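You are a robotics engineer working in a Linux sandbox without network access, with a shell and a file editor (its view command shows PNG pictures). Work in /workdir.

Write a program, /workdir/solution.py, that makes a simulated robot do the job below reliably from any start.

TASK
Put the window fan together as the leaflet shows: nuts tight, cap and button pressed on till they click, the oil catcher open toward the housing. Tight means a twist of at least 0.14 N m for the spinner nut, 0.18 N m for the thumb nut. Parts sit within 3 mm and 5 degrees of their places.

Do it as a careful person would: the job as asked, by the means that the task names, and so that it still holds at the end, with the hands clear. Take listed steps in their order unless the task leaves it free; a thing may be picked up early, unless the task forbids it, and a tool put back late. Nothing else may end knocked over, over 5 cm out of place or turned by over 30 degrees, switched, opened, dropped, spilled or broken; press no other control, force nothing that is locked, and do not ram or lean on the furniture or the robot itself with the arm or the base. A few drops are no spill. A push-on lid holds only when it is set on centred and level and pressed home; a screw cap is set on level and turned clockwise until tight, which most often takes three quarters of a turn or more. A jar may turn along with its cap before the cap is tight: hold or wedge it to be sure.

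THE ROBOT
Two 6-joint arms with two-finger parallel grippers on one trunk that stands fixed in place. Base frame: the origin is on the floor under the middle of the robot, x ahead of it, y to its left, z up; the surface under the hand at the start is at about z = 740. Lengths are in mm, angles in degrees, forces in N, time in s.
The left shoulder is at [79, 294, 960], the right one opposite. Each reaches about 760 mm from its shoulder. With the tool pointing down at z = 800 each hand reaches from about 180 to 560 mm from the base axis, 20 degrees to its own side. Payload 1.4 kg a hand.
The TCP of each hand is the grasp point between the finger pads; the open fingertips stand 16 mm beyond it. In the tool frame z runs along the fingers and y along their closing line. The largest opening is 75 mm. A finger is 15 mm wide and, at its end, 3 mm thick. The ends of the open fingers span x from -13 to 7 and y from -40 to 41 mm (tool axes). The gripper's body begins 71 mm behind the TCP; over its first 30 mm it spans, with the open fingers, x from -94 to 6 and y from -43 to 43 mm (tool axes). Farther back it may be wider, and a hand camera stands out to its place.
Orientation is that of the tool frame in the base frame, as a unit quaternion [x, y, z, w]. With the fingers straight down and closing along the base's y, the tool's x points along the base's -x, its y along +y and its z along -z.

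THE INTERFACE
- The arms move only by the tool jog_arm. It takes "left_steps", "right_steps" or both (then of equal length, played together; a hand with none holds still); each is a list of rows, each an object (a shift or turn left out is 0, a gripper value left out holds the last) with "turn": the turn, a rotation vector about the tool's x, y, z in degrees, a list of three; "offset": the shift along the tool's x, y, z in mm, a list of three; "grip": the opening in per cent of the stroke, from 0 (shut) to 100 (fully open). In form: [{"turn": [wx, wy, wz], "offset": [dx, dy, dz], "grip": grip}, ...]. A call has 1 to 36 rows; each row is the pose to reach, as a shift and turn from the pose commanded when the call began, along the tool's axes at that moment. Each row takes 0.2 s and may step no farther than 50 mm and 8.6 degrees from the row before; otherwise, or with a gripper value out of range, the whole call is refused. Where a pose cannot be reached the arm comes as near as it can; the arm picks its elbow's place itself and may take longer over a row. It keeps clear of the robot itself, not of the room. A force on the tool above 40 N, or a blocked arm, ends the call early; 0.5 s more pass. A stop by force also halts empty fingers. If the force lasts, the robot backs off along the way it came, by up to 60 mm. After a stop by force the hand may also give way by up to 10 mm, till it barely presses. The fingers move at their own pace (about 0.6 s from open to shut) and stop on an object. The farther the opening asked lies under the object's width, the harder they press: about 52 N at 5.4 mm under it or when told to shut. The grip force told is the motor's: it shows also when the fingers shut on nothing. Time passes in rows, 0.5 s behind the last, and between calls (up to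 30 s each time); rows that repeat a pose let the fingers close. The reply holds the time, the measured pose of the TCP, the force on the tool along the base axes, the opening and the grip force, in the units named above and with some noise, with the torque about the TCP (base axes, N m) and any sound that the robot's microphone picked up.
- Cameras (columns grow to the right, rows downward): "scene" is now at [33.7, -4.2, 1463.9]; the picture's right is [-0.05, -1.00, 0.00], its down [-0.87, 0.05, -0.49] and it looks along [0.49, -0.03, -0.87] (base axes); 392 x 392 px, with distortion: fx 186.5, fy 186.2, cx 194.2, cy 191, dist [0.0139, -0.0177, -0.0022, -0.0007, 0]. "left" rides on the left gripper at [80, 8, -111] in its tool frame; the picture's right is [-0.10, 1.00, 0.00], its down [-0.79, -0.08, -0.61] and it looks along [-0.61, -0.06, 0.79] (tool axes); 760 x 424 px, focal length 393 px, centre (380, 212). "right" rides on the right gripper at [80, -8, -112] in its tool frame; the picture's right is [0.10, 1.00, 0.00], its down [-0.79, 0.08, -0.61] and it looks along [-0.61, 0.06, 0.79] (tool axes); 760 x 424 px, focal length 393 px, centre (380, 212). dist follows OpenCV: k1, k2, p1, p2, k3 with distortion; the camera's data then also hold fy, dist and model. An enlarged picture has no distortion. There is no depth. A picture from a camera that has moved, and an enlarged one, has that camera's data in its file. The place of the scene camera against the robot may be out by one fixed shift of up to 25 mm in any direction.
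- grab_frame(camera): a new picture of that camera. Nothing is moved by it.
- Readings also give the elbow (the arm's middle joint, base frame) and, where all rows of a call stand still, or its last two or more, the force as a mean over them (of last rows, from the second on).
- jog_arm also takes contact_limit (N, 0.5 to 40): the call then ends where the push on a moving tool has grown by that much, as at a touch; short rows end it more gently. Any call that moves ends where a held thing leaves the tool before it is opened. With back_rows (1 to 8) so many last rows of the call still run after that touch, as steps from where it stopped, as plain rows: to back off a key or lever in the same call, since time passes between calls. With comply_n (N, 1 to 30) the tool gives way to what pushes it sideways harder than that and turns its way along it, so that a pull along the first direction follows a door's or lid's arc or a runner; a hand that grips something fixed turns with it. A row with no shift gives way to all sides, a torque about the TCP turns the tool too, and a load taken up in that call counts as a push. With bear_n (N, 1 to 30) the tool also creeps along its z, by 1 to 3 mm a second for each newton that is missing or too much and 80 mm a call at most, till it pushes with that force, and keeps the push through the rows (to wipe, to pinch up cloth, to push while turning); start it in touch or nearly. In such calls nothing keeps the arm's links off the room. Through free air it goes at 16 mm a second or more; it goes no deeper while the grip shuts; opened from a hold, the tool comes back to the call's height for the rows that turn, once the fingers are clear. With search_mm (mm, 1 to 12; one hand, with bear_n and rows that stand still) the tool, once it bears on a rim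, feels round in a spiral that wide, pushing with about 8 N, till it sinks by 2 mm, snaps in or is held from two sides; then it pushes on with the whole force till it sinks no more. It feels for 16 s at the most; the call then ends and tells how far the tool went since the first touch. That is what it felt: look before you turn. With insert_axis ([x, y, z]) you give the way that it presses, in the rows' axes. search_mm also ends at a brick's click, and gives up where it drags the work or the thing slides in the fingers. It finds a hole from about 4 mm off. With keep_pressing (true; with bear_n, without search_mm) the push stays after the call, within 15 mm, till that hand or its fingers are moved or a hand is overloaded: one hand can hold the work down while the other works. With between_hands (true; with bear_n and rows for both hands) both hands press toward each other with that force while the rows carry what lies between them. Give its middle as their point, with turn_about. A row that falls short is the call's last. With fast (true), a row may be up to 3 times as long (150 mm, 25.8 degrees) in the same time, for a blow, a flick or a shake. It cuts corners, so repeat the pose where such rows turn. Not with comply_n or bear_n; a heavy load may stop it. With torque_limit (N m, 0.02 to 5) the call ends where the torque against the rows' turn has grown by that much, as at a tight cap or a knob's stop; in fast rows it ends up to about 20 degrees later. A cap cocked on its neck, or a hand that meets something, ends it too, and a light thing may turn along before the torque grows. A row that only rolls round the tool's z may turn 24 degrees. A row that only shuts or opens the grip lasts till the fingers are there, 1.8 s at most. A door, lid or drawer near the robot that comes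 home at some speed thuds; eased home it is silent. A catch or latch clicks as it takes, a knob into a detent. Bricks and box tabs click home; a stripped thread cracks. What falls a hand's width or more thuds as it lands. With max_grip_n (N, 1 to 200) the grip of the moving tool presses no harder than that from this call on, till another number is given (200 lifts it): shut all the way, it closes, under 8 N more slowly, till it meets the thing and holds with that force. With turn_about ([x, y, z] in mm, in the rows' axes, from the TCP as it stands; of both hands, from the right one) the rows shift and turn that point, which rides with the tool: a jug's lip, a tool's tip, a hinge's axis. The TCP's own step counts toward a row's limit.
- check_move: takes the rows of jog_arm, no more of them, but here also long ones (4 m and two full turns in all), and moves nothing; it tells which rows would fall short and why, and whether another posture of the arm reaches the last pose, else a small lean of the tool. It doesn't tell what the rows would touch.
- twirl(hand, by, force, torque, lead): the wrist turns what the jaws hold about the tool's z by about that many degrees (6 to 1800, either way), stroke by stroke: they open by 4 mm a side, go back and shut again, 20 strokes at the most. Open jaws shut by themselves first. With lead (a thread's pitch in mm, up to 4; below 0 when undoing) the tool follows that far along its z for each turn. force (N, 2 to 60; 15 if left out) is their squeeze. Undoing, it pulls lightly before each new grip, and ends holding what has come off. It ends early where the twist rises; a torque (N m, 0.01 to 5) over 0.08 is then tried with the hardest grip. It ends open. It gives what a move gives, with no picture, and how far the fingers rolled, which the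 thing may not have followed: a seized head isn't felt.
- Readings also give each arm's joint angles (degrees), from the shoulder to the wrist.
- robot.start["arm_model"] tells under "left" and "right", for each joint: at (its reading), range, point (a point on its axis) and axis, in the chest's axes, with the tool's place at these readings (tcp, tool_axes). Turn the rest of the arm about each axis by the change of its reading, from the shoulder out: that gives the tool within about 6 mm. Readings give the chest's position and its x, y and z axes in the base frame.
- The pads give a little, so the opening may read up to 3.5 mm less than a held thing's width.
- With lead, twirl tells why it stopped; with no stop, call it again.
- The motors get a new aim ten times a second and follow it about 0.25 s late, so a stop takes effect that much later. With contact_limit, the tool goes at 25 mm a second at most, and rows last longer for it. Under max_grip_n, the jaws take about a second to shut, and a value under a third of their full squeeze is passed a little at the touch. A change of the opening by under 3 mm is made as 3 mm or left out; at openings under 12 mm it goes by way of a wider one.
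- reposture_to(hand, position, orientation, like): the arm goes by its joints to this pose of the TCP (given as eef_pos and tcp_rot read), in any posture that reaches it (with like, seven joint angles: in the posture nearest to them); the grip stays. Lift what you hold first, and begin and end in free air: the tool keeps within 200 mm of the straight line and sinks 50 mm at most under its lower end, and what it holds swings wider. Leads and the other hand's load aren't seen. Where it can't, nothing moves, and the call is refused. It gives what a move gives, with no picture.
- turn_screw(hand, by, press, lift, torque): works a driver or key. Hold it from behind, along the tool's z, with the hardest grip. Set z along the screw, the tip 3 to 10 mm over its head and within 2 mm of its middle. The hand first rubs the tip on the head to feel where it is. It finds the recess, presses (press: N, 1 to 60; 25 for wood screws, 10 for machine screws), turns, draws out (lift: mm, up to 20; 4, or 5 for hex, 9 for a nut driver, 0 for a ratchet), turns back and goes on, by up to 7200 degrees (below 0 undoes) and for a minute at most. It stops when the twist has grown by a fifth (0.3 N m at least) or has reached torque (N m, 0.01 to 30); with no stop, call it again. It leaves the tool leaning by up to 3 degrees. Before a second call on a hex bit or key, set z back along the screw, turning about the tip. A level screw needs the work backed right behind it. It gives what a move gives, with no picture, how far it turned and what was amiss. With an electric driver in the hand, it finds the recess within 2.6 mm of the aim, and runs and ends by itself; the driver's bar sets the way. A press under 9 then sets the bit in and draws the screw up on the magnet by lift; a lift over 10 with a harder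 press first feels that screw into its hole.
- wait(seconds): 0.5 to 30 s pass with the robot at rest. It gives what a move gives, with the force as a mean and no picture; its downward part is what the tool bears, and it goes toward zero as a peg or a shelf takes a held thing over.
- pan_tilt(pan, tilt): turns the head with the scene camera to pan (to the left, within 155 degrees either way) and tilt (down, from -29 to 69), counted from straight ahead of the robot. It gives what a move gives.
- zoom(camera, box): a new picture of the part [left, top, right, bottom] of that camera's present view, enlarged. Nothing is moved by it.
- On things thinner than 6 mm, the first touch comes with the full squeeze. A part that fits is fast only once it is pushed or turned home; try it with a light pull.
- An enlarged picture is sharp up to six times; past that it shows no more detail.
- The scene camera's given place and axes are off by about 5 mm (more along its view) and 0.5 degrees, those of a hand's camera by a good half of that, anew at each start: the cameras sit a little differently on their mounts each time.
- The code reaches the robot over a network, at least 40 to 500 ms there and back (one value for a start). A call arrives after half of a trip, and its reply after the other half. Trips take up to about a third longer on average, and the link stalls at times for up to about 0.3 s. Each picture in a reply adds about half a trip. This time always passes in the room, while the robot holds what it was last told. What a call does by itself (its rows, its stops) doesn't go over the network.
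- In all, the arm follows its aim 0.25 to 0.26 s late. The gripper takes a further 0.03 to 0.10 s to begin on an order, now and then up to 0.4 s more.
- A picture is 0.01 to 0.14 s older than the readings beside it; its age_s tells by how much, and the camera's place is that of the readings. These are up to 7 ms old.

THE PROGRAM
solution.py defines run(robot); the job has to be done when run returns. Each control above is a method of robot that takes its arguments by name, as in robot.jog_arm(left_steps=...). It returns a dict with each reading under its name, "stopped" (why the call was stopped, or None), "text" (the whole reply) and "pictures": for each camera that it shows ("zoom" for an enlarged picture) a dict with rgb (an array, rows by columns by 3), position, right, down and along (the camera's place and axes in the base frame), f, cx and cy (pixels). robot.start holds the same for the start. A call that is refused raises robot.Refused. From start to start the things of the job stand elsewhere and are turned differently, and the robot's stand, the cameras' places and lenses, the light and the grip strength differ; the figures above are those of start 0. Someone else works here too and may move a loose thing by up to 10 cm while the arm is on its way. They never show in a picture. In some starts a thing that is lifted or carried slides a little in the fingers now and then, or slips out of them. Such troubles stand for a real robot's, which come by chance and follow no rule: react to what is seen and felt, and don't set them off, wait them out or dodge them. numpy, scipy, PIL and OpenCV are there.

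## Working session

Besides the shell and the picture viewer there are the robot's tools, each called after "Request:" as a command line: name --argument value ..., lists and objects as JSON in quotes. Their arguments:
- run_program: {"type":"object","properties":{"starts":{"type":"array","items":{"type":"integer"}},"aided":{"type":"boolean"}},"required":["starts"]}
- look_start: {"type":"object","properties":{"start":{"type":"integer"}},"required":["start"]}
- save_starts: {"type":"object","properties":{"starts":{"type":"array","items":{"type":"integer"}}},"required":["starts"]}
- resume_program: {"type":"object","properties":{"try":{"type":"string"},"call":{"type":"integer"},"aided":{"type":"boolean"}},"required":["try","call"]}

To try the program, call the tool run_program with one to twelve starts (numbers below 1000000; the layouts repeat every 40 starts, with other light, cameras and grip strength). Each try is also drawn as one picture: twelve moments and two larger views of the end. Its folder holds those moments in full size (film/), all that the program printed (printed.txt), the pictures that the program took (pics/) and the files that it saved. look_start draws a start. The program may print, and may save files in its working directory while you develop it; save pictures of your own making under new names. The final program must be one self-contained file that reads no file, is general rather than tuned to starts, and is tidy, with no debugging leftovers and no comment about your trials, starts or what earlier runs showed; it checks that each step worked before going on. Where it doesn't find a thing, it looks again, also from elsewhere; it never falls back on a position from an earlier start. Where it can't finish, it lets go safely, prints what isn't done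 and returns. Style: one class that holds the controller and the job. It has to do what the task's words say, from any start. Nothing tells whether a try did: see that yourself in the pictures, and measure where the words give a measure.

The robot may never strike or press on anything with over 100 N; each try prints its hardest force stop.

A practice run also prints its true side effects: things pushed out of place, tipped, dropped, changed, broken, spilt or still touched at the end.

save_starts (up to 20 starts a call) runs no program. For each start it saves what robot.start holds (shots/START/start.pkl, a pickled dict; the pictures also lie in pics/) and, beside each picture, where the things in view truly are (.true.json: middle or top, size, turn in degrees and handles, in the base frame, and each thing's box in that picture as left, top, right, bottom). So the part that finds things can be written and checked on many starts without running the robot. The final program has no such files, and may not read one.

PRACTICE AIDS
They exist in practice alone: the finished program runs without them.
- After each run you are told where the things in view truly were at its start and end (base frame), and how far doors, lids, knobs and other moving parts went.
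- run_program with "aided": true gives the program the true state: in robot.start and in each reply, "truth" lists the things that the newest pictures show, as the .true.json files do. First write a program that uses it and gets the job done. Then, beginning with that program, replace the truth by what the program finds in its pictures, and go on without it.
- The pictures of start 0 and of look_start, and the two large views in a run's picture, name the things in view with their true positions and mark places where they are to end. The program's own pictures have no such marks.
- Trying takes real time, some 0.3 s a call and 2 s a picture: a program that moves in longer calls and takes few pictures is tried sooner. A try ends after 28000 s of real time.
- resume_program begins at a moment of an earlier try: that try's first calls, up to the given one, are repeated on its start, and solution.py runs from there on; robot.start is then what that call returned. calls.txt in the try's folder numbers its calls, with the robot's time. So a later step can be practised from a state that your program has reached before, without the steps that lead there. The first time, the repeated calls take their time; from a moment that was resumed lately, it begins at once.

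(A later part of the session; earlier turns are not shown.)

```bash
cd /workdir && cat src/h_work.py
```

```text
    # ------------------------------------------------------------ bringing things within reach

    def shove(self, arm, way, length, force):
        """Moves the tool against a drag, which it takes to be `force` at first; gives how far it got."""
        start, done, load = self.tool_at(arm, arm.planned), 0.0, push(force * way)
        with contextlib.suppress(RuntimeError):
            for _ in range(int(length / 10) + 6):
                self.move(arm, pose(way * min(done + 20, length)) @ start, load, 5)
                done = way @ (carry(arm.tool, PAD_POINT) - carry(start, PAD_POINT))
                D("  shove", done, load[:3], arm.links - arm.planned, G.r[arm.hand + "_contact_force"], level=2)  #D
                if done > length - 3:
                    break
                lags = self.strains(arm, arm.links)[:, :2] / FRICTION_LAG[:, None]
                load[:2] += 0.8 * np.linalg.lstsq(lags, (arm.planned - arm.links) / FRICTION_LAG, rcond=None)[0]
                load[:2] *= 20 / max(20, np.linalg.norm(load[:2]))
        self.move(arm, pose(way * done) @ start)
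        return done

    def easiest(self, tools, move, opening):
        """Of some tool poses that are to be shifted by `move`: the cost, the arm and the pose of the easiest."""
        costs = np.array([self.awkwardness(arm, tools, opening, self.obstacles(), 40)
                          + 0.3 * self.awkwardness(arm, pose(move + 30 * unit(move)) @ tools, opening, self.fixtures, 40)
                          for arm in self.arms])
        arm, tool = np.unravel_index(costs.argmin(), costs.shape)
        return costs.min(), self.arms[arm], tools[tool]

    def draw_housing(self):
        """Draws the housing to where all its seats are in reach, by its shaft or the near wall of its bore."""
        for _ in range(5):
            middle = self.housing.pose[:3, 3]
            move = np.array([410 + 60 * self.housing.pose[0, 1], self.fixtures[1].pose[1, 3], middle[2]]) - middle
            if np.abs(move / (14, 30, 1)).max() < 1:
                return
            way = unit(move)
            leans = np.array([tool_down(*angles) for angles in grid(range(-30, 31, 10), range(0, 55, 5))])
            hooks = np.concatenate([pose(middle + way * out + 40 * UP) @ leans for out in (35, 45, 55)])
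            hooks, pinches = hooks[clearance(hooks, gripper_balls(SHUT), [self.housing]) > 3], pose(middle + 66 * UP) @ leans
            for length, holds in itertools.product(np.linalg.norm(move) * np.array([1, 0.7, 0.4]),
                                                   (hooks, pinches) if way[0] < -0.8 and len(hooks) else (pinches,)):
                cost, arm, hold = self.easiest(holds, way * length, 22)
                if np.isfinite(cost):
                    break
            require(np.isfinite(cost), "the housing is out of reach")
            slack = free_run(hold, way, self.housing)
            D("hook", arm.hand, cost, self.reach(arm, hold)[0].round(), slack, length)  #D
            self.go_alone(arm, shift(z=40) @ hold, 22)
            require(self.sees_housing(arm), "the housing isn't where it was")
            self.move(arm, hold)
            self.grip(arm, SHUT)
            self.move(arm, pose(way * slack) @ hold, pace=4)
            moved = pose(way * self.shove(arm, way, length, 8.0))
            self.set_housing(moved @ self.housing.pose)
            self.move(arm, moved @ hold)
            self.grip(arm, 22)
            self.move(arm, shift(z=50) @ moved @ hold)
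            self.park()
            self.watch_housing(40)
            self.survey()

    def push_board(self, board, badness):
        """Pushes a board by its edge with the shut fingers, in the way that leaves it in the least bad pose."""
        rim = np.array([(*point[:2], 8, 0) for point, _, length, _ in board_pushes() if length == 20])
        tips = np.array([tool_down(yaw, tilt) @ pose(-PAD_POINT) for yaw, tilt in grid(range(-120, 121, 15), range(0, 50, 10))])
        for point, way, length, move in sorted(board_pushes(), key=lambda p: badness(board.pose @ p[3]) + 0.05 * p[2]):
            out = board.pose[:3, np.abs(point[:2] / BOARD_HALF).argmax()]
            point, way = carry(board.pose, point), board.pose[:3, :3] @ way
            if clearance((board.pose @ move)[None], rim, [self.housing, *self.fixtures]) > 4:
                cost, arm, tool = self.easiest(pose(point - 22 * way + 9.5 * UP) @ tips[np.abs(tips[:, :3, 1] @ out) > 0.85], way * length, SHUT)
                if cost < 8:
                    break
        else:
            raise RuntimeError("the board can't be pushed")
        D("push", arm.hand, point, way, length, cost, self.reach(arm, tool)[0].round(), to_six(move)[[0, 1, 5]])  #D
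        self.go_alone(arm, shift(z=30) @ tool, SHUT)
        self.settle(arm, tool, 4, 1.5)
        self.move(arm, pose(way * free_run(tool, way, board)) @ tool, pace=4)
        done = self.shove(arm, way, length, 2.0)
        board.pose = between(board.pose, board.pose @ move, done / length)
        self.move(arm, pose(way * done + 3 * UP) @ tool)
        self.move(arm, shift(z=40) @ arm.tool)
        self.park()
        board.pose = self.seek_flat(board, 175, 45)[1].pose
        D("board", to_six(inverse(board.home) @ board.pose)[[0, 1, 5]])  #D

    @staticmethod
    def astray(board, T):
        """How far a board is out of place, as a share of what is allowed."""
        move = to_six(inverse(board.home) @ T)
        return max(np.linalg.norm(move[:2]) / 50, abs(move[5]) / 30)

    def bring_in_reach(self, part):
        """Pushes a board nearer if a part lies too far out on it; tells whether it did."""
        base = min(map(arm_base, SIDE), key=lambda base: np.linalg.norm(base - part.pose[:3, 3]))
        distance = np.linalg.norm((part.pose[:3, 3] - base)[:2])
        for board in self.boards:
            place = carry(inverse(board.pose), part.pose[:3, 3])
            if distance > 620 and (np.abs(place[:2]) < BOARD_HALF + 10).all() and self.station(part, part.pose).cost.min() > 5.5:
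                steps = (step for step in range(10, 70, 10)
                         if self.station(part, pose(step * unit((base - part.pose[:3, 3]) * (1, 1, 0))) @ part.pose).cost.min() < 4.6)
                wanted = distance - next(steps, 60)
                self.push_board(board, lambda T: max(np.linalg.norm((carry(T, place) - base)[:2]), wanted)
                                + 8 * self.astray(board, T) ** 4)
                self.survey()
                return True
        return False

    def make_room(self):
        """Takes a small part that lies close by the housing to a free spot; tells whether none did."""
        for part in self.parts[1:]:
            if part.pose is not None and not part.band:
                above = shift(*carry(part.pose, part.middle)[:2], TABLE + 45)
                if clearance(above[None], np.zeros((1, 4)), [self.housing], 45) < min(part.radius + 25, 44):
                    plan = self.pick(part)
                    self.put_down(plan.arm, plan.end)
                    return False
        return True

    def put_boards_back(self):
        """Pushes a board back that is too far from its place; tells whether none was."""
        for board in self.boards:
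            if self.astray(board, board.pose) > 0.88:
                self.push_board(board, lambda T: max(self.astray(board, T), 0.5))
                return False
        return True

    # ------------------------------------------------------------ handling

    def approach(self, part):
        """Brings a hand over a part and looks, till what it sees suits its plan; gives that plan."""
        for play in (8, 10, 14, 18):
            if not part.sure and (part.turns == 4 or part.doubts or self.station(part, part.pose).cost.min() > 7):
                self.inspect(self.look_at(part, (190, 260, 340)), part)
            plan = self.plan(part)
            arm, tool = plan.arm, part.pose @ plan.grasp
            self.go_alone(arm, pose(HOVER * way_off(tool)) @ tool, part.width + 14)
            self.trim(arm)
            self.inspect(arm, part)
            change = to_six(inverse(tool) @ part.pose @ plan.grasp)
            room = clearance((part.pose @ plan.grasp)[None], gripper_balls(part.width + 12), self.obstacles(part))
            if np.linalg.norm(change[:3]) < 15 and np.linalg.norm(change[3:]) < play and room > -1.5 and part.sure:
                return plan
        raise RuntimeError("it isn't clear how it lies")

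    def pick(self, part):
        """Takes a part up; gives the plan for carrying it."""
        plan = self.approach(part)
        arm, tool = plan.arm, part.pose @ plan.grasp
        self.settle(arm, pose(16 * way_off(tool)) @ tool, 2.5, 6)
        self.settle(arm, tool, 2.2, 1.8)
        self.grip(arm, 0)
        D(" gripped", arm.opening, to_six(inverse(tool) @ arm.tool).round(1))  #D
        arm.held, arm.taken_at, arm.grasp = part, tool, inverse(arm.tool) @ part.pose
        arm.grasp[1, 3] -= carry(arm.grasp @ plan.grasp, PAD_POINT)[1]
        require(self.holds(arm), "the fingers missed it")
        for force in (0, 2, 4):
            self.move(arm, shift(z=25) @ tool, push(force * UP), 5)
            if self.height(arm, tool) < 10:
                D("  LIFT", force, self.height(arm, tool))  #D
                self.jiggle(arm, 1.5)
            if self.height(arm, tool) >= 10:
                require(self.holds(arm), "it slipped out of the fingers")
                self.measure_grasp(arm)
                return plan
        raise RuntimeError("it doesn't come up")

    @staticmethod
    def holds(arm):
        return max(arm.held.width - 5, 0.6) < arm.opening < arm.held.width + 3

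    def let_go(self, arm, rise=35):
        """Opens the fingers a little and draws them off upward."""
        part, tool = arm.held, arm.tool
        arm.lead, arm.bias = np.zeros((2, 6))
        arm.planned = arm.links
        self.follow(arm, [arm.links])
        arm.held = None
        self.grip(arm, part.width + 9)
        self.move(arm, pose(rise * way_off(tool)) @ tool, pace=6)

    def put_down(self, arm, tool):
        self.travel(arm, shift(z=20) @ tool)
        self.move(arm, shift(z=-3) @ tool, pace=4)
        self.let_go(arm)

    @staticmethod
    def height(arm, goal):
        return (carry(arm.tool, PAD_POINT) - carry(goal, PAD_POINT))[2]

    @staticmethod
    def aside(arm, goal):
        """How far the held part is beside where the tool's goal would have it."""
        return np.linalg.norm((arm.held.pose - goal @ arm.grasp)[:2, 3])

    def jiggle(self, arm, force):
        """Tugs what the tool holds to and fro, one way after another."""
        aim, strains = arm.planned + arm.bias + arm.strain, self.strains(arm, arm.links)
        twist = 0.07 * force * (arm.held.turns < 5)
        tugs = [push(force * turn(z=a)[:3, 0], twist * way) for a, way in zip((0, 180, 300, 120, 240, 60), (1, -1, -1, 1, 1, -1))]
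        self.drive(arm, [aim + strains @ tug for tug in (*tugs, NO_LOAD) for _ in range(2)])

    def lower(self, arm, goal, floor):
        """Lowers a held part till it is `floor` mm over its seat, jiggling it where it catches; tells whether it got there."""
        mouth, clicks, forces = arm.held.engage, self.clicks, [1.2, 2.0, 3.0, 3.5, 4.0, 4.5]
        aim = height = self.height(arm, goal)
        while height > floor and self.clicks == clicks:
            aim = max(aim - (5 if height > mouth - 3 else 12), min(floor - 3, aim - 2))
            self.move(arm, shift(z=aim) @ goal, pace=3)
            before, height = height, self.height(arm, goal)
            D("  lower", aim, height, to_six(inverse(goal @ arm.grasp) @ arm.held.pose).round(1), TRUEZ(arm.held))  #D
            while height > max(floor, aim + 5, before - 1):
                if not arm.held.fastening and len(forces) < 6 and height < max(floor + 3.5, mouth / 4 * (len(forces) < 3)):
                    return True
                if not self.holds(arm) or len(forces) < (1 if height < mouth - 2.5 else 4 if self.aside(arm, goal) < 2 else 6):
                    return False
                aim = height - 5.5
                self.move(arm, shift(z=aim) @ goal)
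                self.jiggle(arm, forces.pop(0))
                before, height = height, self.height(arm, goal)
                D("  jiggle", height, to_six(inverse(goal @ arm.grasp) @ arm.held.pose).round(1), TRUEZ(arm.held))  #D
        return not arm.held.fastening or self.fasten_lightly(arm, goal)

    def fasten_lightly(self, arm, goal):
        """Presses a held cap on its pin or sets a held nut on its thread; tells whether it is on, and hasn't slid off beside."""
        if self.aside(arm, goal) < 3.7 and arm.held.fastening == "click":
            self.press(arm, (8, 16))
        elif self.aside(arm, goal) < 3.7:
            self.move(arm, goal, pace=3)
            self.jiggle(arm, 1.2)
        D("  on", self.height(arm, goal), self.aside(arm, goal), TRUEZ(arm.held))  #D
        return self.clicks or self.aside(arm, goal) < 3.7

    def aim_at_seat(self, arm, goal):
        """Looks at the held part and the fan; gives the tool's pose for the part at home."""
        part = arm.held
        require(self.holds(arm), "it slipped out of the fingers")
        held, seat = self.sight_fan(arm, part, self.held_guesses(arm))
        self.fan_lost = seat is None
        require(not self.fan_lost, "the fan isn't where it was")
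        if held.match > 0.55:
            part.pose, arm.grasp = held.pose, inverse(arm.tool) @ held.pose
        else:
            require(self.measure_grasp(arm), "it has shifted in the fingers")
        if part.turns == 2 and not held.hides_fan: self.seat_from_above(part)  #D
        if part.band and held.hides_fan:
            seat = self.seat_from_above(part)
        return like(part, seat, goal @ arm.grasp) @ inverse(arm.grasp)

    def set_on(self, arm, tool):
        """Sets the held part on its seat or, if it is to be fastened, as far on as it goes freely."""
        part = arm.held
        mouth = np.c_[STUDS, (37, 37)] if part.turns == 2 else corners((-25, -25, 0), (25, 25, 26)) if part.turns == 4 else np.zeros((1, 3))
        goal = like(part, self.housing.pose @ part.seat, tool @ arm.grasp) @ inverse(arm.grasp)
        off_the_wall = -12 * (part.turns == 4) * (goal @ arm.grasp)[:3, 2]
        self.travel(arm, pose(off_the_wall + (part.engage + 20) * UP) @ goal)
        self.trim(arm)
        goal = self.aim_at_seat(arm, goal)
        for offset in carry(turn(z=heading(goal[:3, 1])), ((0, 0, 0), (0, 0, 0), (0, 2.5, 0), (0, -2.5, 0), (2, 0, 0), (-2, 0, 0), (0, 5, 0), (0, -5, 0))):
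            self.settle(arm, shift(z=part.engage + 9) @ goal, 2.5, 5, carry(arm.grasp, mouth))
            goal = pose(offset) @ self.aim_at_seat(arm, goal)
            self.settle(arm, shift(z=part.engage + 3) @ goal, 1.0, 2.5, carry(arm.grasp, mouth))
            room = clearance(shifts(on_axis(*range(8))) @ goal, gripper_balls(part.width), self.obstacles(part))
            if self.lower(arm, goal, part.engage - 3 if part.fastening else 1.2 + np.argmax(room > 0)):
                self.let_go(arm, 25)
                return
        raise RuntimeError("it doesn't go on")

    def sight_seated(self, arm, part):
        """Looks at a part on the fan; gives how high it sits over its seat (infinite if it isn't on it), and that seat."""
        home = like(part, self.housing.pose @ part.seat, part.pose)
        found, seat = self.sight_fan(arm, part, [guess(part.shape, T, (2, 2, 4, 2, 2, 2), pose(carry(T, part.middle)))
                                                 for T in (part.pose, *(shifts(on_axis(0, 3, 6)) @ home))])
        if seat is None or found.match < 0.5:
            return np.inf, None
        off = carry(found.pose, part.middle) - carry(seat, part.middle)
        if part.turns > 4 and not part.band:
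            sight = unit(found.pose[:3, 3] - (arm.tool @ true_mount(arm.hand, arm.errors))[:3, 3])
            off -= sight * (off[:2] @ sight[:2]) / (sight[:2] @ sight[:2] + 0.2)
        turned = np.linalg.norm(to_six(inverse(like(part, seat, found.pose)) @ found.pose)[3:])
        D(" gap", off.round(1), turned, TRUEZ(part))  #D
        if np.linalg.norm(off[:2]) > 4 or turned > 9:
            return np.inf, seat
        part.pose = shift(z=off[2]) @ home
        return off[2], seat

    def check_seat(self, arm, part, allowed):
        """Sees that a part sits no more than `allowed` mm over its seat, if need be from elsewhere; gives gap and seat."""
        looks = [shift(z=10) @ about(part.pose[:3, 3], turn(z=swerve)) @ arm.tool for swerve in (35, -35)]
        sights = [self.sight_seated(arm, part)]
        for look in looks:
            if sights[-1][0] >= allowed and np.isfinite(self.awkwardness(arm, look[None], arm.opening, self.obstacles(), 0)):
                self.travel(arm, look)
                sights.append(self.sight_seated(arm, part))
        if all(seat is None for _, seat in sights):
            sights.append(self.sight_seated(self.look_at(part, (170, 220, 280)), part))
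            if sights[-1][1] is None:
                part.placed, self.fan_lost = False, True
                self.forget(part)
        require(sights[-1][0] < allowed, "it doesn't sit on its seat")
        return sights[-1]

    # ------------------------------------------------------------ fastening

    def press(self, arm, forces):
        """Bears down where the tool stands, ever harder, till something clicks."""
        tool = arm.tool
        for force in forces:
            if not self.clicks:
                self.follow(arm, [self.links_for(arm, shift(z=self.height(arm, tool) - 2) @ tool)] * 4, push(-force * UP))
                D("  press", force, to_six(inverse(tool) @ arm.tool).round(1), G.r[arm.hand + "_contact_force"])  #D

    def press_home(self, part):
        """Presses on a part with the shut fingers till it clicks."""
        top = carry(part.pose, 2 * part.middle)
        tools = np.array([pose(top + 8 * UP) @ tool_down(yaw, tilt) @ shift(-1, 0, -16)
                          for yaw, tilt in grid(range(-180, 180, 20), range(0, 35, 5))])
        cost, arm, tool = self.easiest(tools, -UP, SHUT)
        require(np.isfinite(cost), "no hand can press it")
        self.go_alone(arm, shift(z=15) @ tool, SHUT)
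        self.settle(arm, tool, 1.5, 4)
        self.move(arm, shift(z=-12) @ tool, pace=3)
        self.press(arm, (12, 18, 23, 27, 31))
        self.move(arm, shift(z=-8) @ tool)
        self.move(arm, shift(z=15) @ tool)
        self.grip(arm, part.width + 14)
        require(self.clicks, "it doesn't click")
        return arm

    def twist(self, arm, axis):
        """The clockwise torque on a nut: the lesser of what the wrist tells and of what the joints' trailing shows."""
        rates = self.links_for(arm, about(axis, turn(z=-1)) @ arm.tool) - self.links_for(arm, arm.tool)
        return min((arm.planned - arm.links) / SERVO_GIVE @ rates, arm.twist)

    def screw_home(self, part):
        """Spins a nut down with a light grip, stroke by stroke, and tightens it with a firm one."""
        arm, stroke = self.stroke_for(part)
        axis, middle, turned = (self.housing.pose @ part.seat)[:3, 3], len(stroke) // 2 - 1, 0
        D("stroke", arm.hand, len(stroke), angle(stroke[0][:3, 2], -UP))  #D
        above = shift(z=28) @ stroke[middle]
        self.go_alone(arm, above, part.width + 12)
        gap, seat = self.check_seat(arm, part, part.engage)
        if not np.allclose(arm.planned, self.links_for(arm, above)):
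            self.go_alone(arm, above, part.width + 12)
        stroke, axis, gap, at = pose(seat[:3, 3] - axis) @ stroke, seat[:3, 3], np.clip(gap, 0, 7), middle
        for _ in range(1 + 400 // len(stroke)):
            rise = shift(z=max(gap - turned / 320, 0))
            self.regrip(arm, part, rise @ stroke[at::-1], 15)
            at, snug, arm.bias, arm.strain = 0, False, np.zeros(6), self.strains(arm, arm.links) @ BEARING
            for batch in np.array_split(range(1, len(stroke)), 1 + len(stroke) // 13):
                free = self.follow(arm, [self.links_for(arm, rise @ stroke[k]) for k in batch], BEARING, fast=True, torque_limit=0.2)
                at = np.argmin([angle(T[:3, 0], arm.tool[:3, 0]) for T in stroke])
                D("  spin", turned + 10 * at, free, self.twist(arm, axis), G.r[arm.hand + "_wrist_torque"][2], self.height(arm, stroke[at]), TRUEZ(part), level=2)  #D
                snug = not free or self.twist(arm, axis) > 0.17
                if snug:
                    break
            turned += 10 * at
            if snug:
                self.regrip(arm, part, rise @ stroke[np.linspace(at, middle, abs(at - middle) + 1, dtype=int)], 200)
                start, at = arm.tool, middle + 2
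                for degrees in range(2, 22, 2):
                    self.move(arm, about(axis, turn(z=-degrees)) @ start)
                    D("  tighten", degrees, self.twist(arm, axis), G.r[arm.hand + "_wrist_torque"][2], TRUEZ(part))  #D
                    if degrees > 4 and self.twist(arm, axis) > part.fastening + TIGHTER:
                        arm.held, arm.grasp = part, inverse(arm.tool) @ self.housing.pose @ part.seat
                        self.let_go(arm, 25)
                        return arm
        raise RuntimeError("it doesn't get tight")

    def regrip(self, arm, part, tools, squeeze):
        """Lets go of a nut, goes round it by some poses and takes it again."""
        arm.strain = np.zeros(6)
        self.grip(arm, part.width + 10)
        if abs(self.height(arm, tools[0])) > 3:
            self.move(arm, tools[0])
        self.follow(arm, [self.links_for(arm, T) for T in tools], fast=True)
        self.trim(arm)
        self.settle(arm, tools[-1], 3.5, 3)
        self.grip(arm, 0, squeeze)
        require(abs(arm.opening - part.width) < 4, "the fingers missed it")
```

```bash
cd /workdir && cat src/i_job.py; cat tools/t_scene.py; cat tools/tries.py; cat tools/s.sh tools/l.sh
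```

```text
    # ------------------------------------------------------------ the job

    def get_ready(self):
        """Finds everything, calibrates the arms and draws the housing within reach."""
        if not self.boards:
            pan, tilt = next(self.head_turns)
            self.call("pan_tilt", pan=pan, tilt=tilt)
            picture = self.call("grab_frame", camera="scene")["pictures"]["scene"]
            self.scene = guess(None, given_pose(picture), (0.01, 0.01, 15, 0.6, 0.6, 0.01))
            self.park()
            for arm in self.arms:
                self.calibrate_mount(arm)
        self.survey()
        for arm in self.arms:
            self.calibrate_arm(arm, 5)
        self.draw_housing()
        for arm in self.arms[::-1]:
            self.calibrate_arm(arm, 8)
        return True

    def advance(self, part):
        """Takes a part one step nearer to being fitted; tells whether it is."""
        if self.fan_lost:
            self.survey()
            self.fan_lost = False
            if not self.parts[0].placed:
                self.draw_housing()
        if not part.placed:
            if part.pose is None:
                self.search(part)
            if self.bring_in_reach(part):
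                return False
            plan = self.pick(part)
            arm, self.clicks = plan.arm, 0
            if not plan.seated:
                self.put_down(arm, plan.end)
                return False
            self.watch_housing()
            self.set_on(arm, plan.end)
            self.check_seat(arm, part, part.engage if part.fastening else SEATED)
            part.placed = True
        if part.fastening and not (part.fastening == "click" and self.clicks):
            self.check_seat(self.press_home(part) if part.fastening == "click" else self.screw_home(part), part, SEATED)
        part.pose = self.housing.pose @ part.seat
        return True

    def back_off(self):
        """Notes where the trouble came, puts back what a hand still holds and frees both hands."""
        for arm in self.arms:
            arm.mishaps.append(arm.tool)
            part = arm.held
            with contextlib.suppress(RuntimeError):
                if part and self.holds(arm):
                    self.move(arm, shift(z=20 + part.engage * (arm.tool[2, 3] > arm.taken_at[2, 3] + 5)) @ arm.tool, pace=5)
                    self.put_down(arm, arm.taken_at)
            if arm.held:
                arm.held = None
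                self.forget(part)
            with contextlib.suppress(RuntimeError):
                if arm.tool[2, 3] < TABLE + 170:
                    self.grip(arm, arm.opening + 9)
                    self.move(arm, shift(z=50) @ arm.tool)

    def persist(self, step, *arguments):
        """Repeats a step till it tells that it is done, backing off after each trouble."""
        troubles = ["it takes too many moves"]
        for arm in self.arms:
            arm.mishaps.clear()
        for _ in range(2 * ATTEMPTS):
            try:
                if step(*arguments):
                    return
            except RuntimeError as trouble:
                troubles.append(str(trouble))
                D("TROUBLE", trouble)  #D
                self.back_off()
                if len(troubles) > ATTEMPTS:
                    break
        raise RuntimeError(troubles[-1])

    def assemble(self):
        try:
            self.persist(self.get_ready)
            with contextlib.suppress(RuntimeError):
                self.persist(self.make_room)
            for part in self.parts:
                self.persist(self.advance, part)
                part.done = True
                D("DONE", part.name, TRUEZ(part), "t", G.t)  #D
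            print("The fan is put together.")
        except RuntimeError as trouble:
            print(f"Not done: {', '.join(part.name for part in self.parts if not part.done)}. With the first of these, {trouble}.")
        try:
            self.persist(self.put_boards_back)
        except RuntimeError as trouble:
            print(f"Not done: pushing a board back to its place; {trouble}.")
        for arm in self.arms * 2:
            with contextlib.suppress(RuntimeError):
                self.park(arm)


def run(robot):
    FanAssembly(robot).assemble()
import bench
from bench import *
import io,os,re
G.show=False
fs=sorted(glob.glob('/workdir/tmp/sv/*.pkl'))[int(sys.argv[1])::2]
for f in fs:
    nm=os.path.basename(f)[:-4]; start,q,pics,k=pickle.load(open(f,'rb')); G.f=io.StringIO()
    s=build(unpack(start),q,[unpack(p) for p in pics],pics[0],k); G.truth={}
    s.boards=[]; s.fixtures=s.fixtures[:1]; s.housing.pose=None; s.park=lambda *a:0
    for p in s.parts: p.pose=None
    s.scene=guess(None,given_pose(unpack(pics[0])['pictures']['scene']),(0.01,0.01,15,0.6,0.6,0.01)); T0=s.scene.pose
    parts=s.parts; s.parts=[]; t0=time.time(); s.survey()
    new=re.search(r'scene (\[.*?\]) \[.*?\] (\S+)',G.f.getvalue()); old=re.search(r' scene (\[.*?\]) \[.*?\] (\S+)',open(f'/workdir/runs/{nm}/dbg.txt').read())
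    a,b=to_six(inverse(T0)@s.scene.pose),to_six(inverse(T0)@q['scene'])
    if abs(a[2]-b[2])>2 or float(new[2])<0.8 or min(map(float,new[1][1:-1].split()))<0.65: print('\n',nm,'new',new[1],new[2],a.round(1),'old',old[1],old[2],b[2:5].round(1),f'{time.time()-t0:.0f}s')
    else: print(f'{a[2]:.0f}',end=' ')
# tries.py GLOB : per part, number of aims per placement
import sys,glob,re,collections
names='spacer ring wheel washer spinner guard nut1 nut2 cap catcher button'.split(); out=collections.defaultdict(list)
for f in sorted(glob.glob(f'/workdir/runs/{sys.argv[1]}/dbg.txt')):
    k=0; n=0; tilt=None; last=''
    for l in open(f):
        w=l.split()
        if len(w)<2: continue
        if w[1]=='way': tilt=re.search(r'\] (-?\d+) \[',l)[1]
        if w[1]=='lower' and last=='seat': n+=1
        if w[1] in('seat','lower'): last=w[1]
        if w[1]=='DONE': out[names[k]].append((n,tilt,f.split('/')[3].replace('_start',':'))); k+=1; n=0
for k,v in out.items():
    print(k,dict(sorted(collections.Counter(x[0] for x in v).items())),[x for x in v if x[0]>2])
print(sorted((int(t),n) for n,t,_ in out['guard']))
#!/bin/bash
# s.sh run : short summary of each start
for d in /workdir/runs/$1_start*; do echo "== $(basename $d) $(grep DONE $d/dbg.txt | awk '{printf "%s ",$1}')"; grep -E 'TROUBLE|TEXT|Error|TIGHT|board|REFUSED|^[0-9]* found|line ' $d/dbg.txt | grep -v -E 'heard: (snap|click).\]|torque grew' | cut -c1-${2:-170} | head -${3:-14}; grep END $d/dbg.txt | sed -E 's#/-?[0-9]+( |$)# #g'; done
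#!/bin/bash
# l.sh run start from to [all]
awk -v a=$3 -v b=$4 '$1+0>=a && $1+0<=b' /workdir/runs/$1_start$2/dbg.txt | if [ -z "$5" ]; then grep -v '^[0-9]*\.'; else cat; fi | cut -c1-170
```

```bash
cd /workdir && cat src/a_geo.py src/b_shape.py
```

```text
"""Puts the window fan together as its leaflet shows."""
import contextlib
import functools
import itertools
import re
from types import SimpleNamespace as Record

import cv2
import numpy as np
from scipy.optimize import least_squares
from scipy.spatial import ConvexHull
from scipy.spatial.transform import Rotation

# ---------------------------------------------------------------- poses (4 x 4, mm and degrees)

UP = np.array([0.0, 0.0, 1.0])


def unit(v):
    v = np.asarray(v, float)
    return v / np.maximum(np.linalg.norm(v, axis=-1, keepdims=True), 1e-9)


def pose(position=(0, 0, 0), axes=None):
    T = np.eye(4)
    T[:3, 3] = position
    if axes is not None:
        T[:3, :3] = axes
    return T


def shift(x=0.0, y=0.0, z=0.0):
    return pose((x, y, z))


def turn(x=0.0, y=0.0, z=0.0):
    return pose(axes=cv2.Rodrigues(np.radians(np.array([x, y, z], float)))[0])


def inverse(T):
    return pose(-T[:3, :3].T @ T[:3, 3], T[:3, :3].T)


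def carry(T, points):
    return np.asarray(points, float) @ T[:3, :3].T + T[:3, 3]


def from_six(v):
    """The pose of a shift and a rotation vector."""
    return pose(v[:3], turn(*v[3:])[:3, :3])


def to_six(T):
    return np.r_[T[:3, 3], Rotation.from_matrix(T[:3, :3]).as_rotvec(degrees=True)]


def heading(v):
    return np.degrees(np.arctan2(v[1], v[0]))


def angle(a, b):
    return np.degrees(np.arccos(np.clip(unit(a) @ unit(b), -1, 1)))


def wrap(a, period=360.0):
    return (a + period / 2) % period - period / 2


def swing(a, b):
    """The shortest turn that takes direction a to direction b."""
    axis = np.cross(a, b)
    if np.linalg.norm(axis) < 1e-9:
        axis = np.cross(a, (0.6, 0.8, 0.01))
    return turn(*unit(axis) * angle(a, b))


def about(point, T):
    """The turn T, made about a point."""
    return pose(point) @ T @ pose(-np.asarray(point, float))


def between(A, B, part):
    return A @ from_six(to_six(inverse(A) @ B) * part)


def tool_down(yaw=0.0, tilt=0.0):
    """The tool pointing down, the backs of its fingers toward `yaw`, their tips swung that way by `tilt`."""
    return turn(z=yaw) @ turn(y=180 - tilt)


def grid(*axes):
    return np.array(list(itertools.product(*axes)), float)


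def shifts(offsets):
    T = np.tile(np.eye(4), (len(offsets), 1, 1))
    T[:, :3, 3] = offsets
    return T


# ---------------------------------------------------------------- the arms' geometry

SIDE = {"left": 1.0, "right": -1.0}
JOINT_LOW = np.array([-140.0, -88.0, 22.0, -88.0, -88.0, -118.0])
JOINT_HIGH = np.array([140.0, 118.0, 175.0, 88.0, 88.0, 118.0])
UPPER_ARM, FOREARM, FOREARM_CRANK, WRIST_LINK = 264.0, 245.0, 60.0, 73.9
TCP_FROM_WRIST = np.array([44.0, 0.0, 166.3])
JOINT_AXES = (2, 1, 1, 1, 0, 2)
LINKS = ((20.0, 0, 0), (0, 0, UPPER_ARM), (-FOREARM_CRANK, 0, FOREARM), (0, 0, WRIST_LINK), (0, 0, 0), TCP_FROM_WRIST)
LINK_WEIGHTS = ((1, 12.2, (0, 0, 130)), (2, 8.3, (-54, 0, 120)), (3, 4.5, (0, 0, 55)), (4, 3.4, (0, 0, 10)),
                (5, 5.9, (0, 0, 75)))
JOINT_GIVE = np.array([0.05, 0.05, 0.04, 0.33, 0.3, 0.3])  # degrees per N m, not seen by the readings
SERVO_GIVE = np.degrees(1 / np.array([80.0, 80.0, 80.0, 10.0, 10.0, 10.0]))  # degrees per N m, reading against command
FRICTION_LAG = np.array([0.2, 0.6, 0.4, 0.45, 0.3, 0.3])
BACKLASH = np.array([0.18, 0.04, 0.0, 0.0, 0.08, 0.06])
CAMERA_MOUNT = {"left": (80.043, 7.837, -111.769, -28.408, -31.356, 91.723),
                "right": (79.978, -7.769, -111.949, -30.552, -27.691, 81.102)}
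# An arm's errors: the zero of each joint, the pose of its base, the pose of its camera.
ERROR_SPREAD = np.array([0.5, 0.6, 0.6, 3.0, 1.5, 3.0, 15, 15, 15, 0.5, 0.5, 0.1, 2.5, 2.5, 2.5, 0.3, 0.3, 0.3])
USUAL_ERRORS = np.r_[np.zeros(10), -1.0, np.zeros(7)]


def arm_base(hand):
    return np.array([60.0, 300.0 * SIDE[hand], 960.0])


def arm_frames(hand, joints):
    """The frames of the six joints and, last, of the tool."""
    T, frames = pose(arm_base(hand)), []
    for value, axis, link in zip(joints, JOINT_AXES, LINKS):
        T = T @ turn(*np.eye(3)[axis] * value)
        frames.append(T)
        T = T @ pose(link)
    return frames + [T]


def arm_joints(hand, T):
    """The joint angles for tool poses (... x 4 x 4), and the degrees left to the nearest limit."""
    R = T[..., :3, :3]
    wrist = T[..., :3, 3] - R @ TCP_FROM_WRIST - arm_base(hand)
    pan = np.arctan2(wrist[..., 1], wrist[..., 0])
    out = np.cos(pan)[..., None] * R[..., 0, :] + np.sin(pan)[..., None] * R[..., 1, :]
    across = np.cos(pan)[..., None] * R[..., 1, :] - np.sin(pan)[..., None] * R[..., 0, :]
    pitch = np.arctan2(out[..., 2], R[..., 2, 2]) % (2 * np.pi)
    yaw = -np.arcsin(np.clip(across[..., 2], -1, 1))
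    roll = np.arctan2(across[..., 0], across[..., 1])
    reach = np.hypot(wrist[..., 0], wrist[..., 1]) - LINKS[0][0] - WRIST_LINK * np.sin(pitch)
    rise = wrist[..., 2] - WRIST_LINK * np.cos(pitch)
    fore = np.hypot(FOREARM, FOREARM_CRANK)
    cosine = (reach ** 2 + rise ** 2 - UPPER_ARM ** 2 - fore ** 2) / (2 * UPPER_ARM * fore)
    bend = np.arccos(np.clip(cosine, -1, 1))
    shoulder = np.arctan2(reach, rise) - np.arctan2(fore * np.sin(bend), UPPER_ARM + fore * np.cos(bend))
    elbow = bend + np.arctan2(FOREARM_CRANK, FOREARM)
    joints = np.degrees(np.stack([pan, shoulder, elbow, pitch - shoulder - elbow, yaw, roll], -1))
    spare = np.minimum(joints - JOINT_LOW, JOINT_HIGH - joints).min(-1)
    return joints, spare - 100 * np.maximum(cosine - 1, 0)


def jacobian(frames, point):
    """Turns a force (N) at a point and a torque (N m) into the joints' torques."""
    axes = np.array([T[:3, axis] for T, axis in zip(frames, JOINT_AXES)])
    return np.c_[np.cross(axes, point - np.array(frames[:6])[:, :3, 3]) / 1000, axes]


def sag(hand, joints):
    """How far the arm's weight bends its joints beyond their readings."""
    frames = arm_frames(hand, joints)
    return JOINT_GIVE * sum(-weight * jacobian(frames, carry(frames[link], middle))[:, 2] * (np.arange(6) <= link)
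                            for link, weight, middle in LINK_WEIGHTS)


def base_error(hand, errors):
    return about(arm_base(hand), from_six(errors[6:12]))


def true_tool(hand, bent_joints, errors):
    return base_error(hand, errors) @ arm_frames(hand, bent_joints + errors[:6])[-1]


def true_mount(hand, errors):
    return from_six(CAMERA_MOUNT[hand]) @ from_six(errors[12:18])


# ---------------------------------------------------------------- shapes


def hull(points, grow=0.0):
    """The half-spaces of the convex hull of some points."""
    planes = np.unique(ConvexHull(np.asarray(points, float)).equations.round(4), axis=0)
    planes[:, 3] -= grow
    return planes


def circle(radius, z, count=24):
    a = np.arange(count) * 2 * np.pi / count
    return np.c_[radius * np.cos(a), radius * np.sin(a), np.full(count, float(z))]


def corners(low, high):
    return grid(*zip(low, high))


def samples(a, b, spacing):
    count = max(1, int(np.linalg.norm(np.subtract(b, a)) / spacing + 0.37))
    return np.add(a, np.outer((np.arange(count) + 0.5) / count, np.subtract(b, a)))


def new_shape(spacing=4.0):
    """A rigid thing: samples of its edges, and the convex solids that it is made of.

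    A row of `edges` holds a point, its tangent, the normals of its two faces, its rounding and its weight.
    A row of `limbs` holds a point on an axis along z, and the radius and the normal's slope there.
    A grille has `bars`: points on its light bars, and as many in the gaps beside them.
    """
    return Record(spacing=spacing, edges=np.zeros((0, 14)), limbs=np.zeros((0, 5)), solids=[], bars=None)


def add_solid(shape, points, hollow=None, shrink=0.4):
    """A convex body, perhaps with a convex hollow. It is kept a little small, not to hide its own edges."""
    points = np.asarray(points, float)
    middle = (points.min(0) + points.max(0)) / 2
    shape.solids.append(Record(points=points, planes=hull(points, -shrink), middle=middle,
                               hollow=None if hollow is None else hull(hollow, shrink),
                               radius=np.linalg.norm(points - middle, axis=1).max()))
    return shape


def add_edge(shape, points, tangent, one, other, rounding, weight):
    tangent, one, other = (np.broadcast_to(v, points.shape) for v in (tangent, one, other))
    core = points - rounding * (one + other) / (1 + (one * other).sum(1, keepdims=True))
    shape.edges = np.r_[shape.edges, np.c_[core, tangent, one, other, np.tile((rounding, weight), (len(points), 1))]]


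def add_line(shape, a, b, one=UP, other=UP, rounding=0.0, weight=1.0):
    add_edge(shape, samples(a, b, shape.spacing), unit(np.subtract(b, a)), one, other, rounding, weight)


def add_box(shape, low, high, rounding=0.0, recess=None, foot=1.0):
    """A box; `recess` is the low and high corner of a hollow in its top, `foot` the weight of its lowest edges."""
    bounds, axes = np.array([low, high], float), np.eye(3)
    for along, i, j in itertools.product(range(3), (0, 1), (0, 1)):
        u, v = (along + 1) % 3, (along + 2) % 3
        ends = bounds + np.outer((rounding, -rounding), axes[along])
        ends[:, u], ends[:, v] = bounds[i, u], bounds[j, v]
        add_line(shape, *ends, axes[u] * (2 * i - 1), axes[v] * (2 * j - 1), rounding, foot if ends[1, 2] == low[2] else 1.0)
    for along, i in itertools.product((0, 1), (0, 1)) if recess else ():
        ends = np.array(recess, float)
        ends[:, 1 - along], ends[:, 2] = ends[i, 1 - along], high[2]
        add_line(shape, *ends, UP, axes[1 - along] * (1 - 2 * i))
    return add_solid(shape, corners(low, high), recess and corners(*recess), 0.3 + 0.3 * rounding)


def add_lathe(shape, profile, at=(0.0, 0.0), bore=None, solid=True):
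    """A round body. The profile runs from its foot outward, up and inward: (radius, z[, rounding[, weight]])."""
    at = np.r_[at, 0.0]
    rows = np.array([tuple(p) + (0.0, 1.0)[len(p) - 2:] for p in profile])
    runs = unit(np.diff(rows[:, :2], axis=0))
    normals = np.c_[runs[:, 1], -runs[:, 0]]
    for (radius, z, rounding, weight), one, other in zip(rows[1:-1], normals, normals[1:]):
        out = circle(1.0, 0.0, max(12, int(2 * np.pi * radius / shape.spacing)))
        add_edge(shape, at + radius * out + z * UP, np.cross(UP, out), one[0] * out + one[1] * UP,
                 other[0] * out + other[1] * UP, rounding, weight)
    for a, b, run, normal in zip(rows, rows[1:], runs, normals):
        if normal[0] > 0.5:
            for radius, z in samples(a[:2] + a[2] * run, b[:2] - b[2] * run, shape.spacing):
                shape.limbs = np.r_[shape.limbs, [[at[0], at[1], z, radius, normal[1] / normal[0]]]]
    if solid:
        body = np.concatenate([at + circle(r - 0.3 * k, z, 32) for r, z, k, _ in rows])
        hollow = bore and at + np.r_[circle(bore * 1.005, -50, 32), circle(bore * 1.005, 200, 32)]
        add_solid(shape, body, hollow, 0.3 + 0.2 * rows[:, 2].max())
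    return shape


def ray_span(planes, eye, rays):
    """From where to where, in parts of their length, rays run inside some half-spaces."""
    slope = rays @ planes[:, :3].T
    t = -(planes[:, :3] @ eye + planes[:, 3]) / np.where(np.abs(slope) < 1e-9, 1e-9, slope)
    return np.where(slope <= -1e-9, t, 0).max(1).clip(0, 1), np.where(slope > -1e-9, t, 1).min(1).clip(0, 1)


def hidden(shape, eye, points):
    """Which points the shape hides from the eye."""
    rays = points - eye
    ways, found = unit(rays), np.zeros(len(points), bool)
    for solid in shape.solids:
        sight = solid.middle - eye
        near = ~found & (sight @ sight - (ways @ sight) ** 2 < solid.radius ** 2)
        if near.any():
            first, last = ray_span(solid.planes, eye, rays[near])
            hit = first < last
            if solid.hollow is not None:
                a, b = ray_span(solid.hollow, eye, rays[near])
                hit &= (a > first) | (b < last)
            found[near] = hit
    return found


def outline(shape, eye):
    """What shows from the eye: points, their tangents and their weights."""
    core, tangent, one, other = (shape.edges[:, k:k + 3] for k in (0, 3, 6, 9))
    rounding, weight = shape.edges[:, 12], shape.edges[:, 13]
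    middle, sight = unit(one + other), eye - core
    facing = ((sight * one).sum(1) > rounding).astype(int) + ((sight * other).sum(1) > rounding)
    out = unit(np.cross(tangent, sight))
    out *= np.sign((out * middle).sum(1, keepdims=True))
    found = [(core + rounding[:, None] * np.where((facing == 1)[:, None], out, middle), tangent,
              weight * (facing > 0) / np.where(facing == 1, 1.0, 1.0 + 2 * rounding ** 2))]
    axis, radius, slope = shape.limbs[:, :3], shape.limbs[:, 3], shape.limbs[:, 4]
    sight = eye - axis
    cosine = (radius - slope * sight[:, 2]) / np.maximum(np.hypot(sight[:, 0], sight[:, 1]), 1e-6)
    for side in (-1, 1):
        a = np.arctan2(sight[:, 1], sight[:, 0]) + side * np.arccos(cosine.clip(-1, 1))
        out = np.c_[np.cos(a), np.sin(a), np.zeros(len(a))]
        found.append((axis + radius[:, None] * out, unit(UP - slope[:, None] * out), np.abs(cosine) < 1))
    points, tangent, weight = (np.concatenate(column) for column in zip(*found))
    weight = weight * np.sqrt(1.0001 - (tangent * unit(points - eye)).sum(1) ** 2)
    keep = weight > 0.02
    keep[keep] = ~hidden(shape, eye, points[keep])
    return points[keep], tangent[keep], weight[keep]


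def clearance(poses, balls, things, enough=15.0):
    """For each pose, about how far some balls (x, y, z, radius) that ride on it keep from the table and the things."""
    points = np.einsum("nij,bj->nbi", poses[:, :3, :3], balls[:, :3]) + poses[:, None, :3, 3]
    gaps = np.minimum(points[..., 2] - TABLE, enough + balls[:, 3])
    span = (np.linalg.norm(balls[:, :3], axis=1) + balls[:, 3]).max() + enough
    for thing in things:
        local = None
        for solid in thing.shape.solids:
            if np.linalg.norm(poses[:, :3, 3] - carry(thing.pose, solid.middle), axis=1).min(initial=1e9) > span + solid.radius:
                continue
            local = carry(inverse(thing.pose), points) if local is None else local
            near = (np.abs(local - solid.middle) - (solid.points.max(0) - solid.middle)).max(-1) < gaps
            gap = (local[near] @ solid.planes[:, :3].T + solid.planes[:, 3]).max(-1)
            if solid.hollow is not None:
                gap = np.maximum(gap, -(local[near] @ solid.hollow[:, :3].T + solid.hollow[:, 3]).max(-1))
            gaps[near] = np.minimum(gaps[near], gap - 0.4)
    return (gaps - balls[:, 3]).min(1)
```

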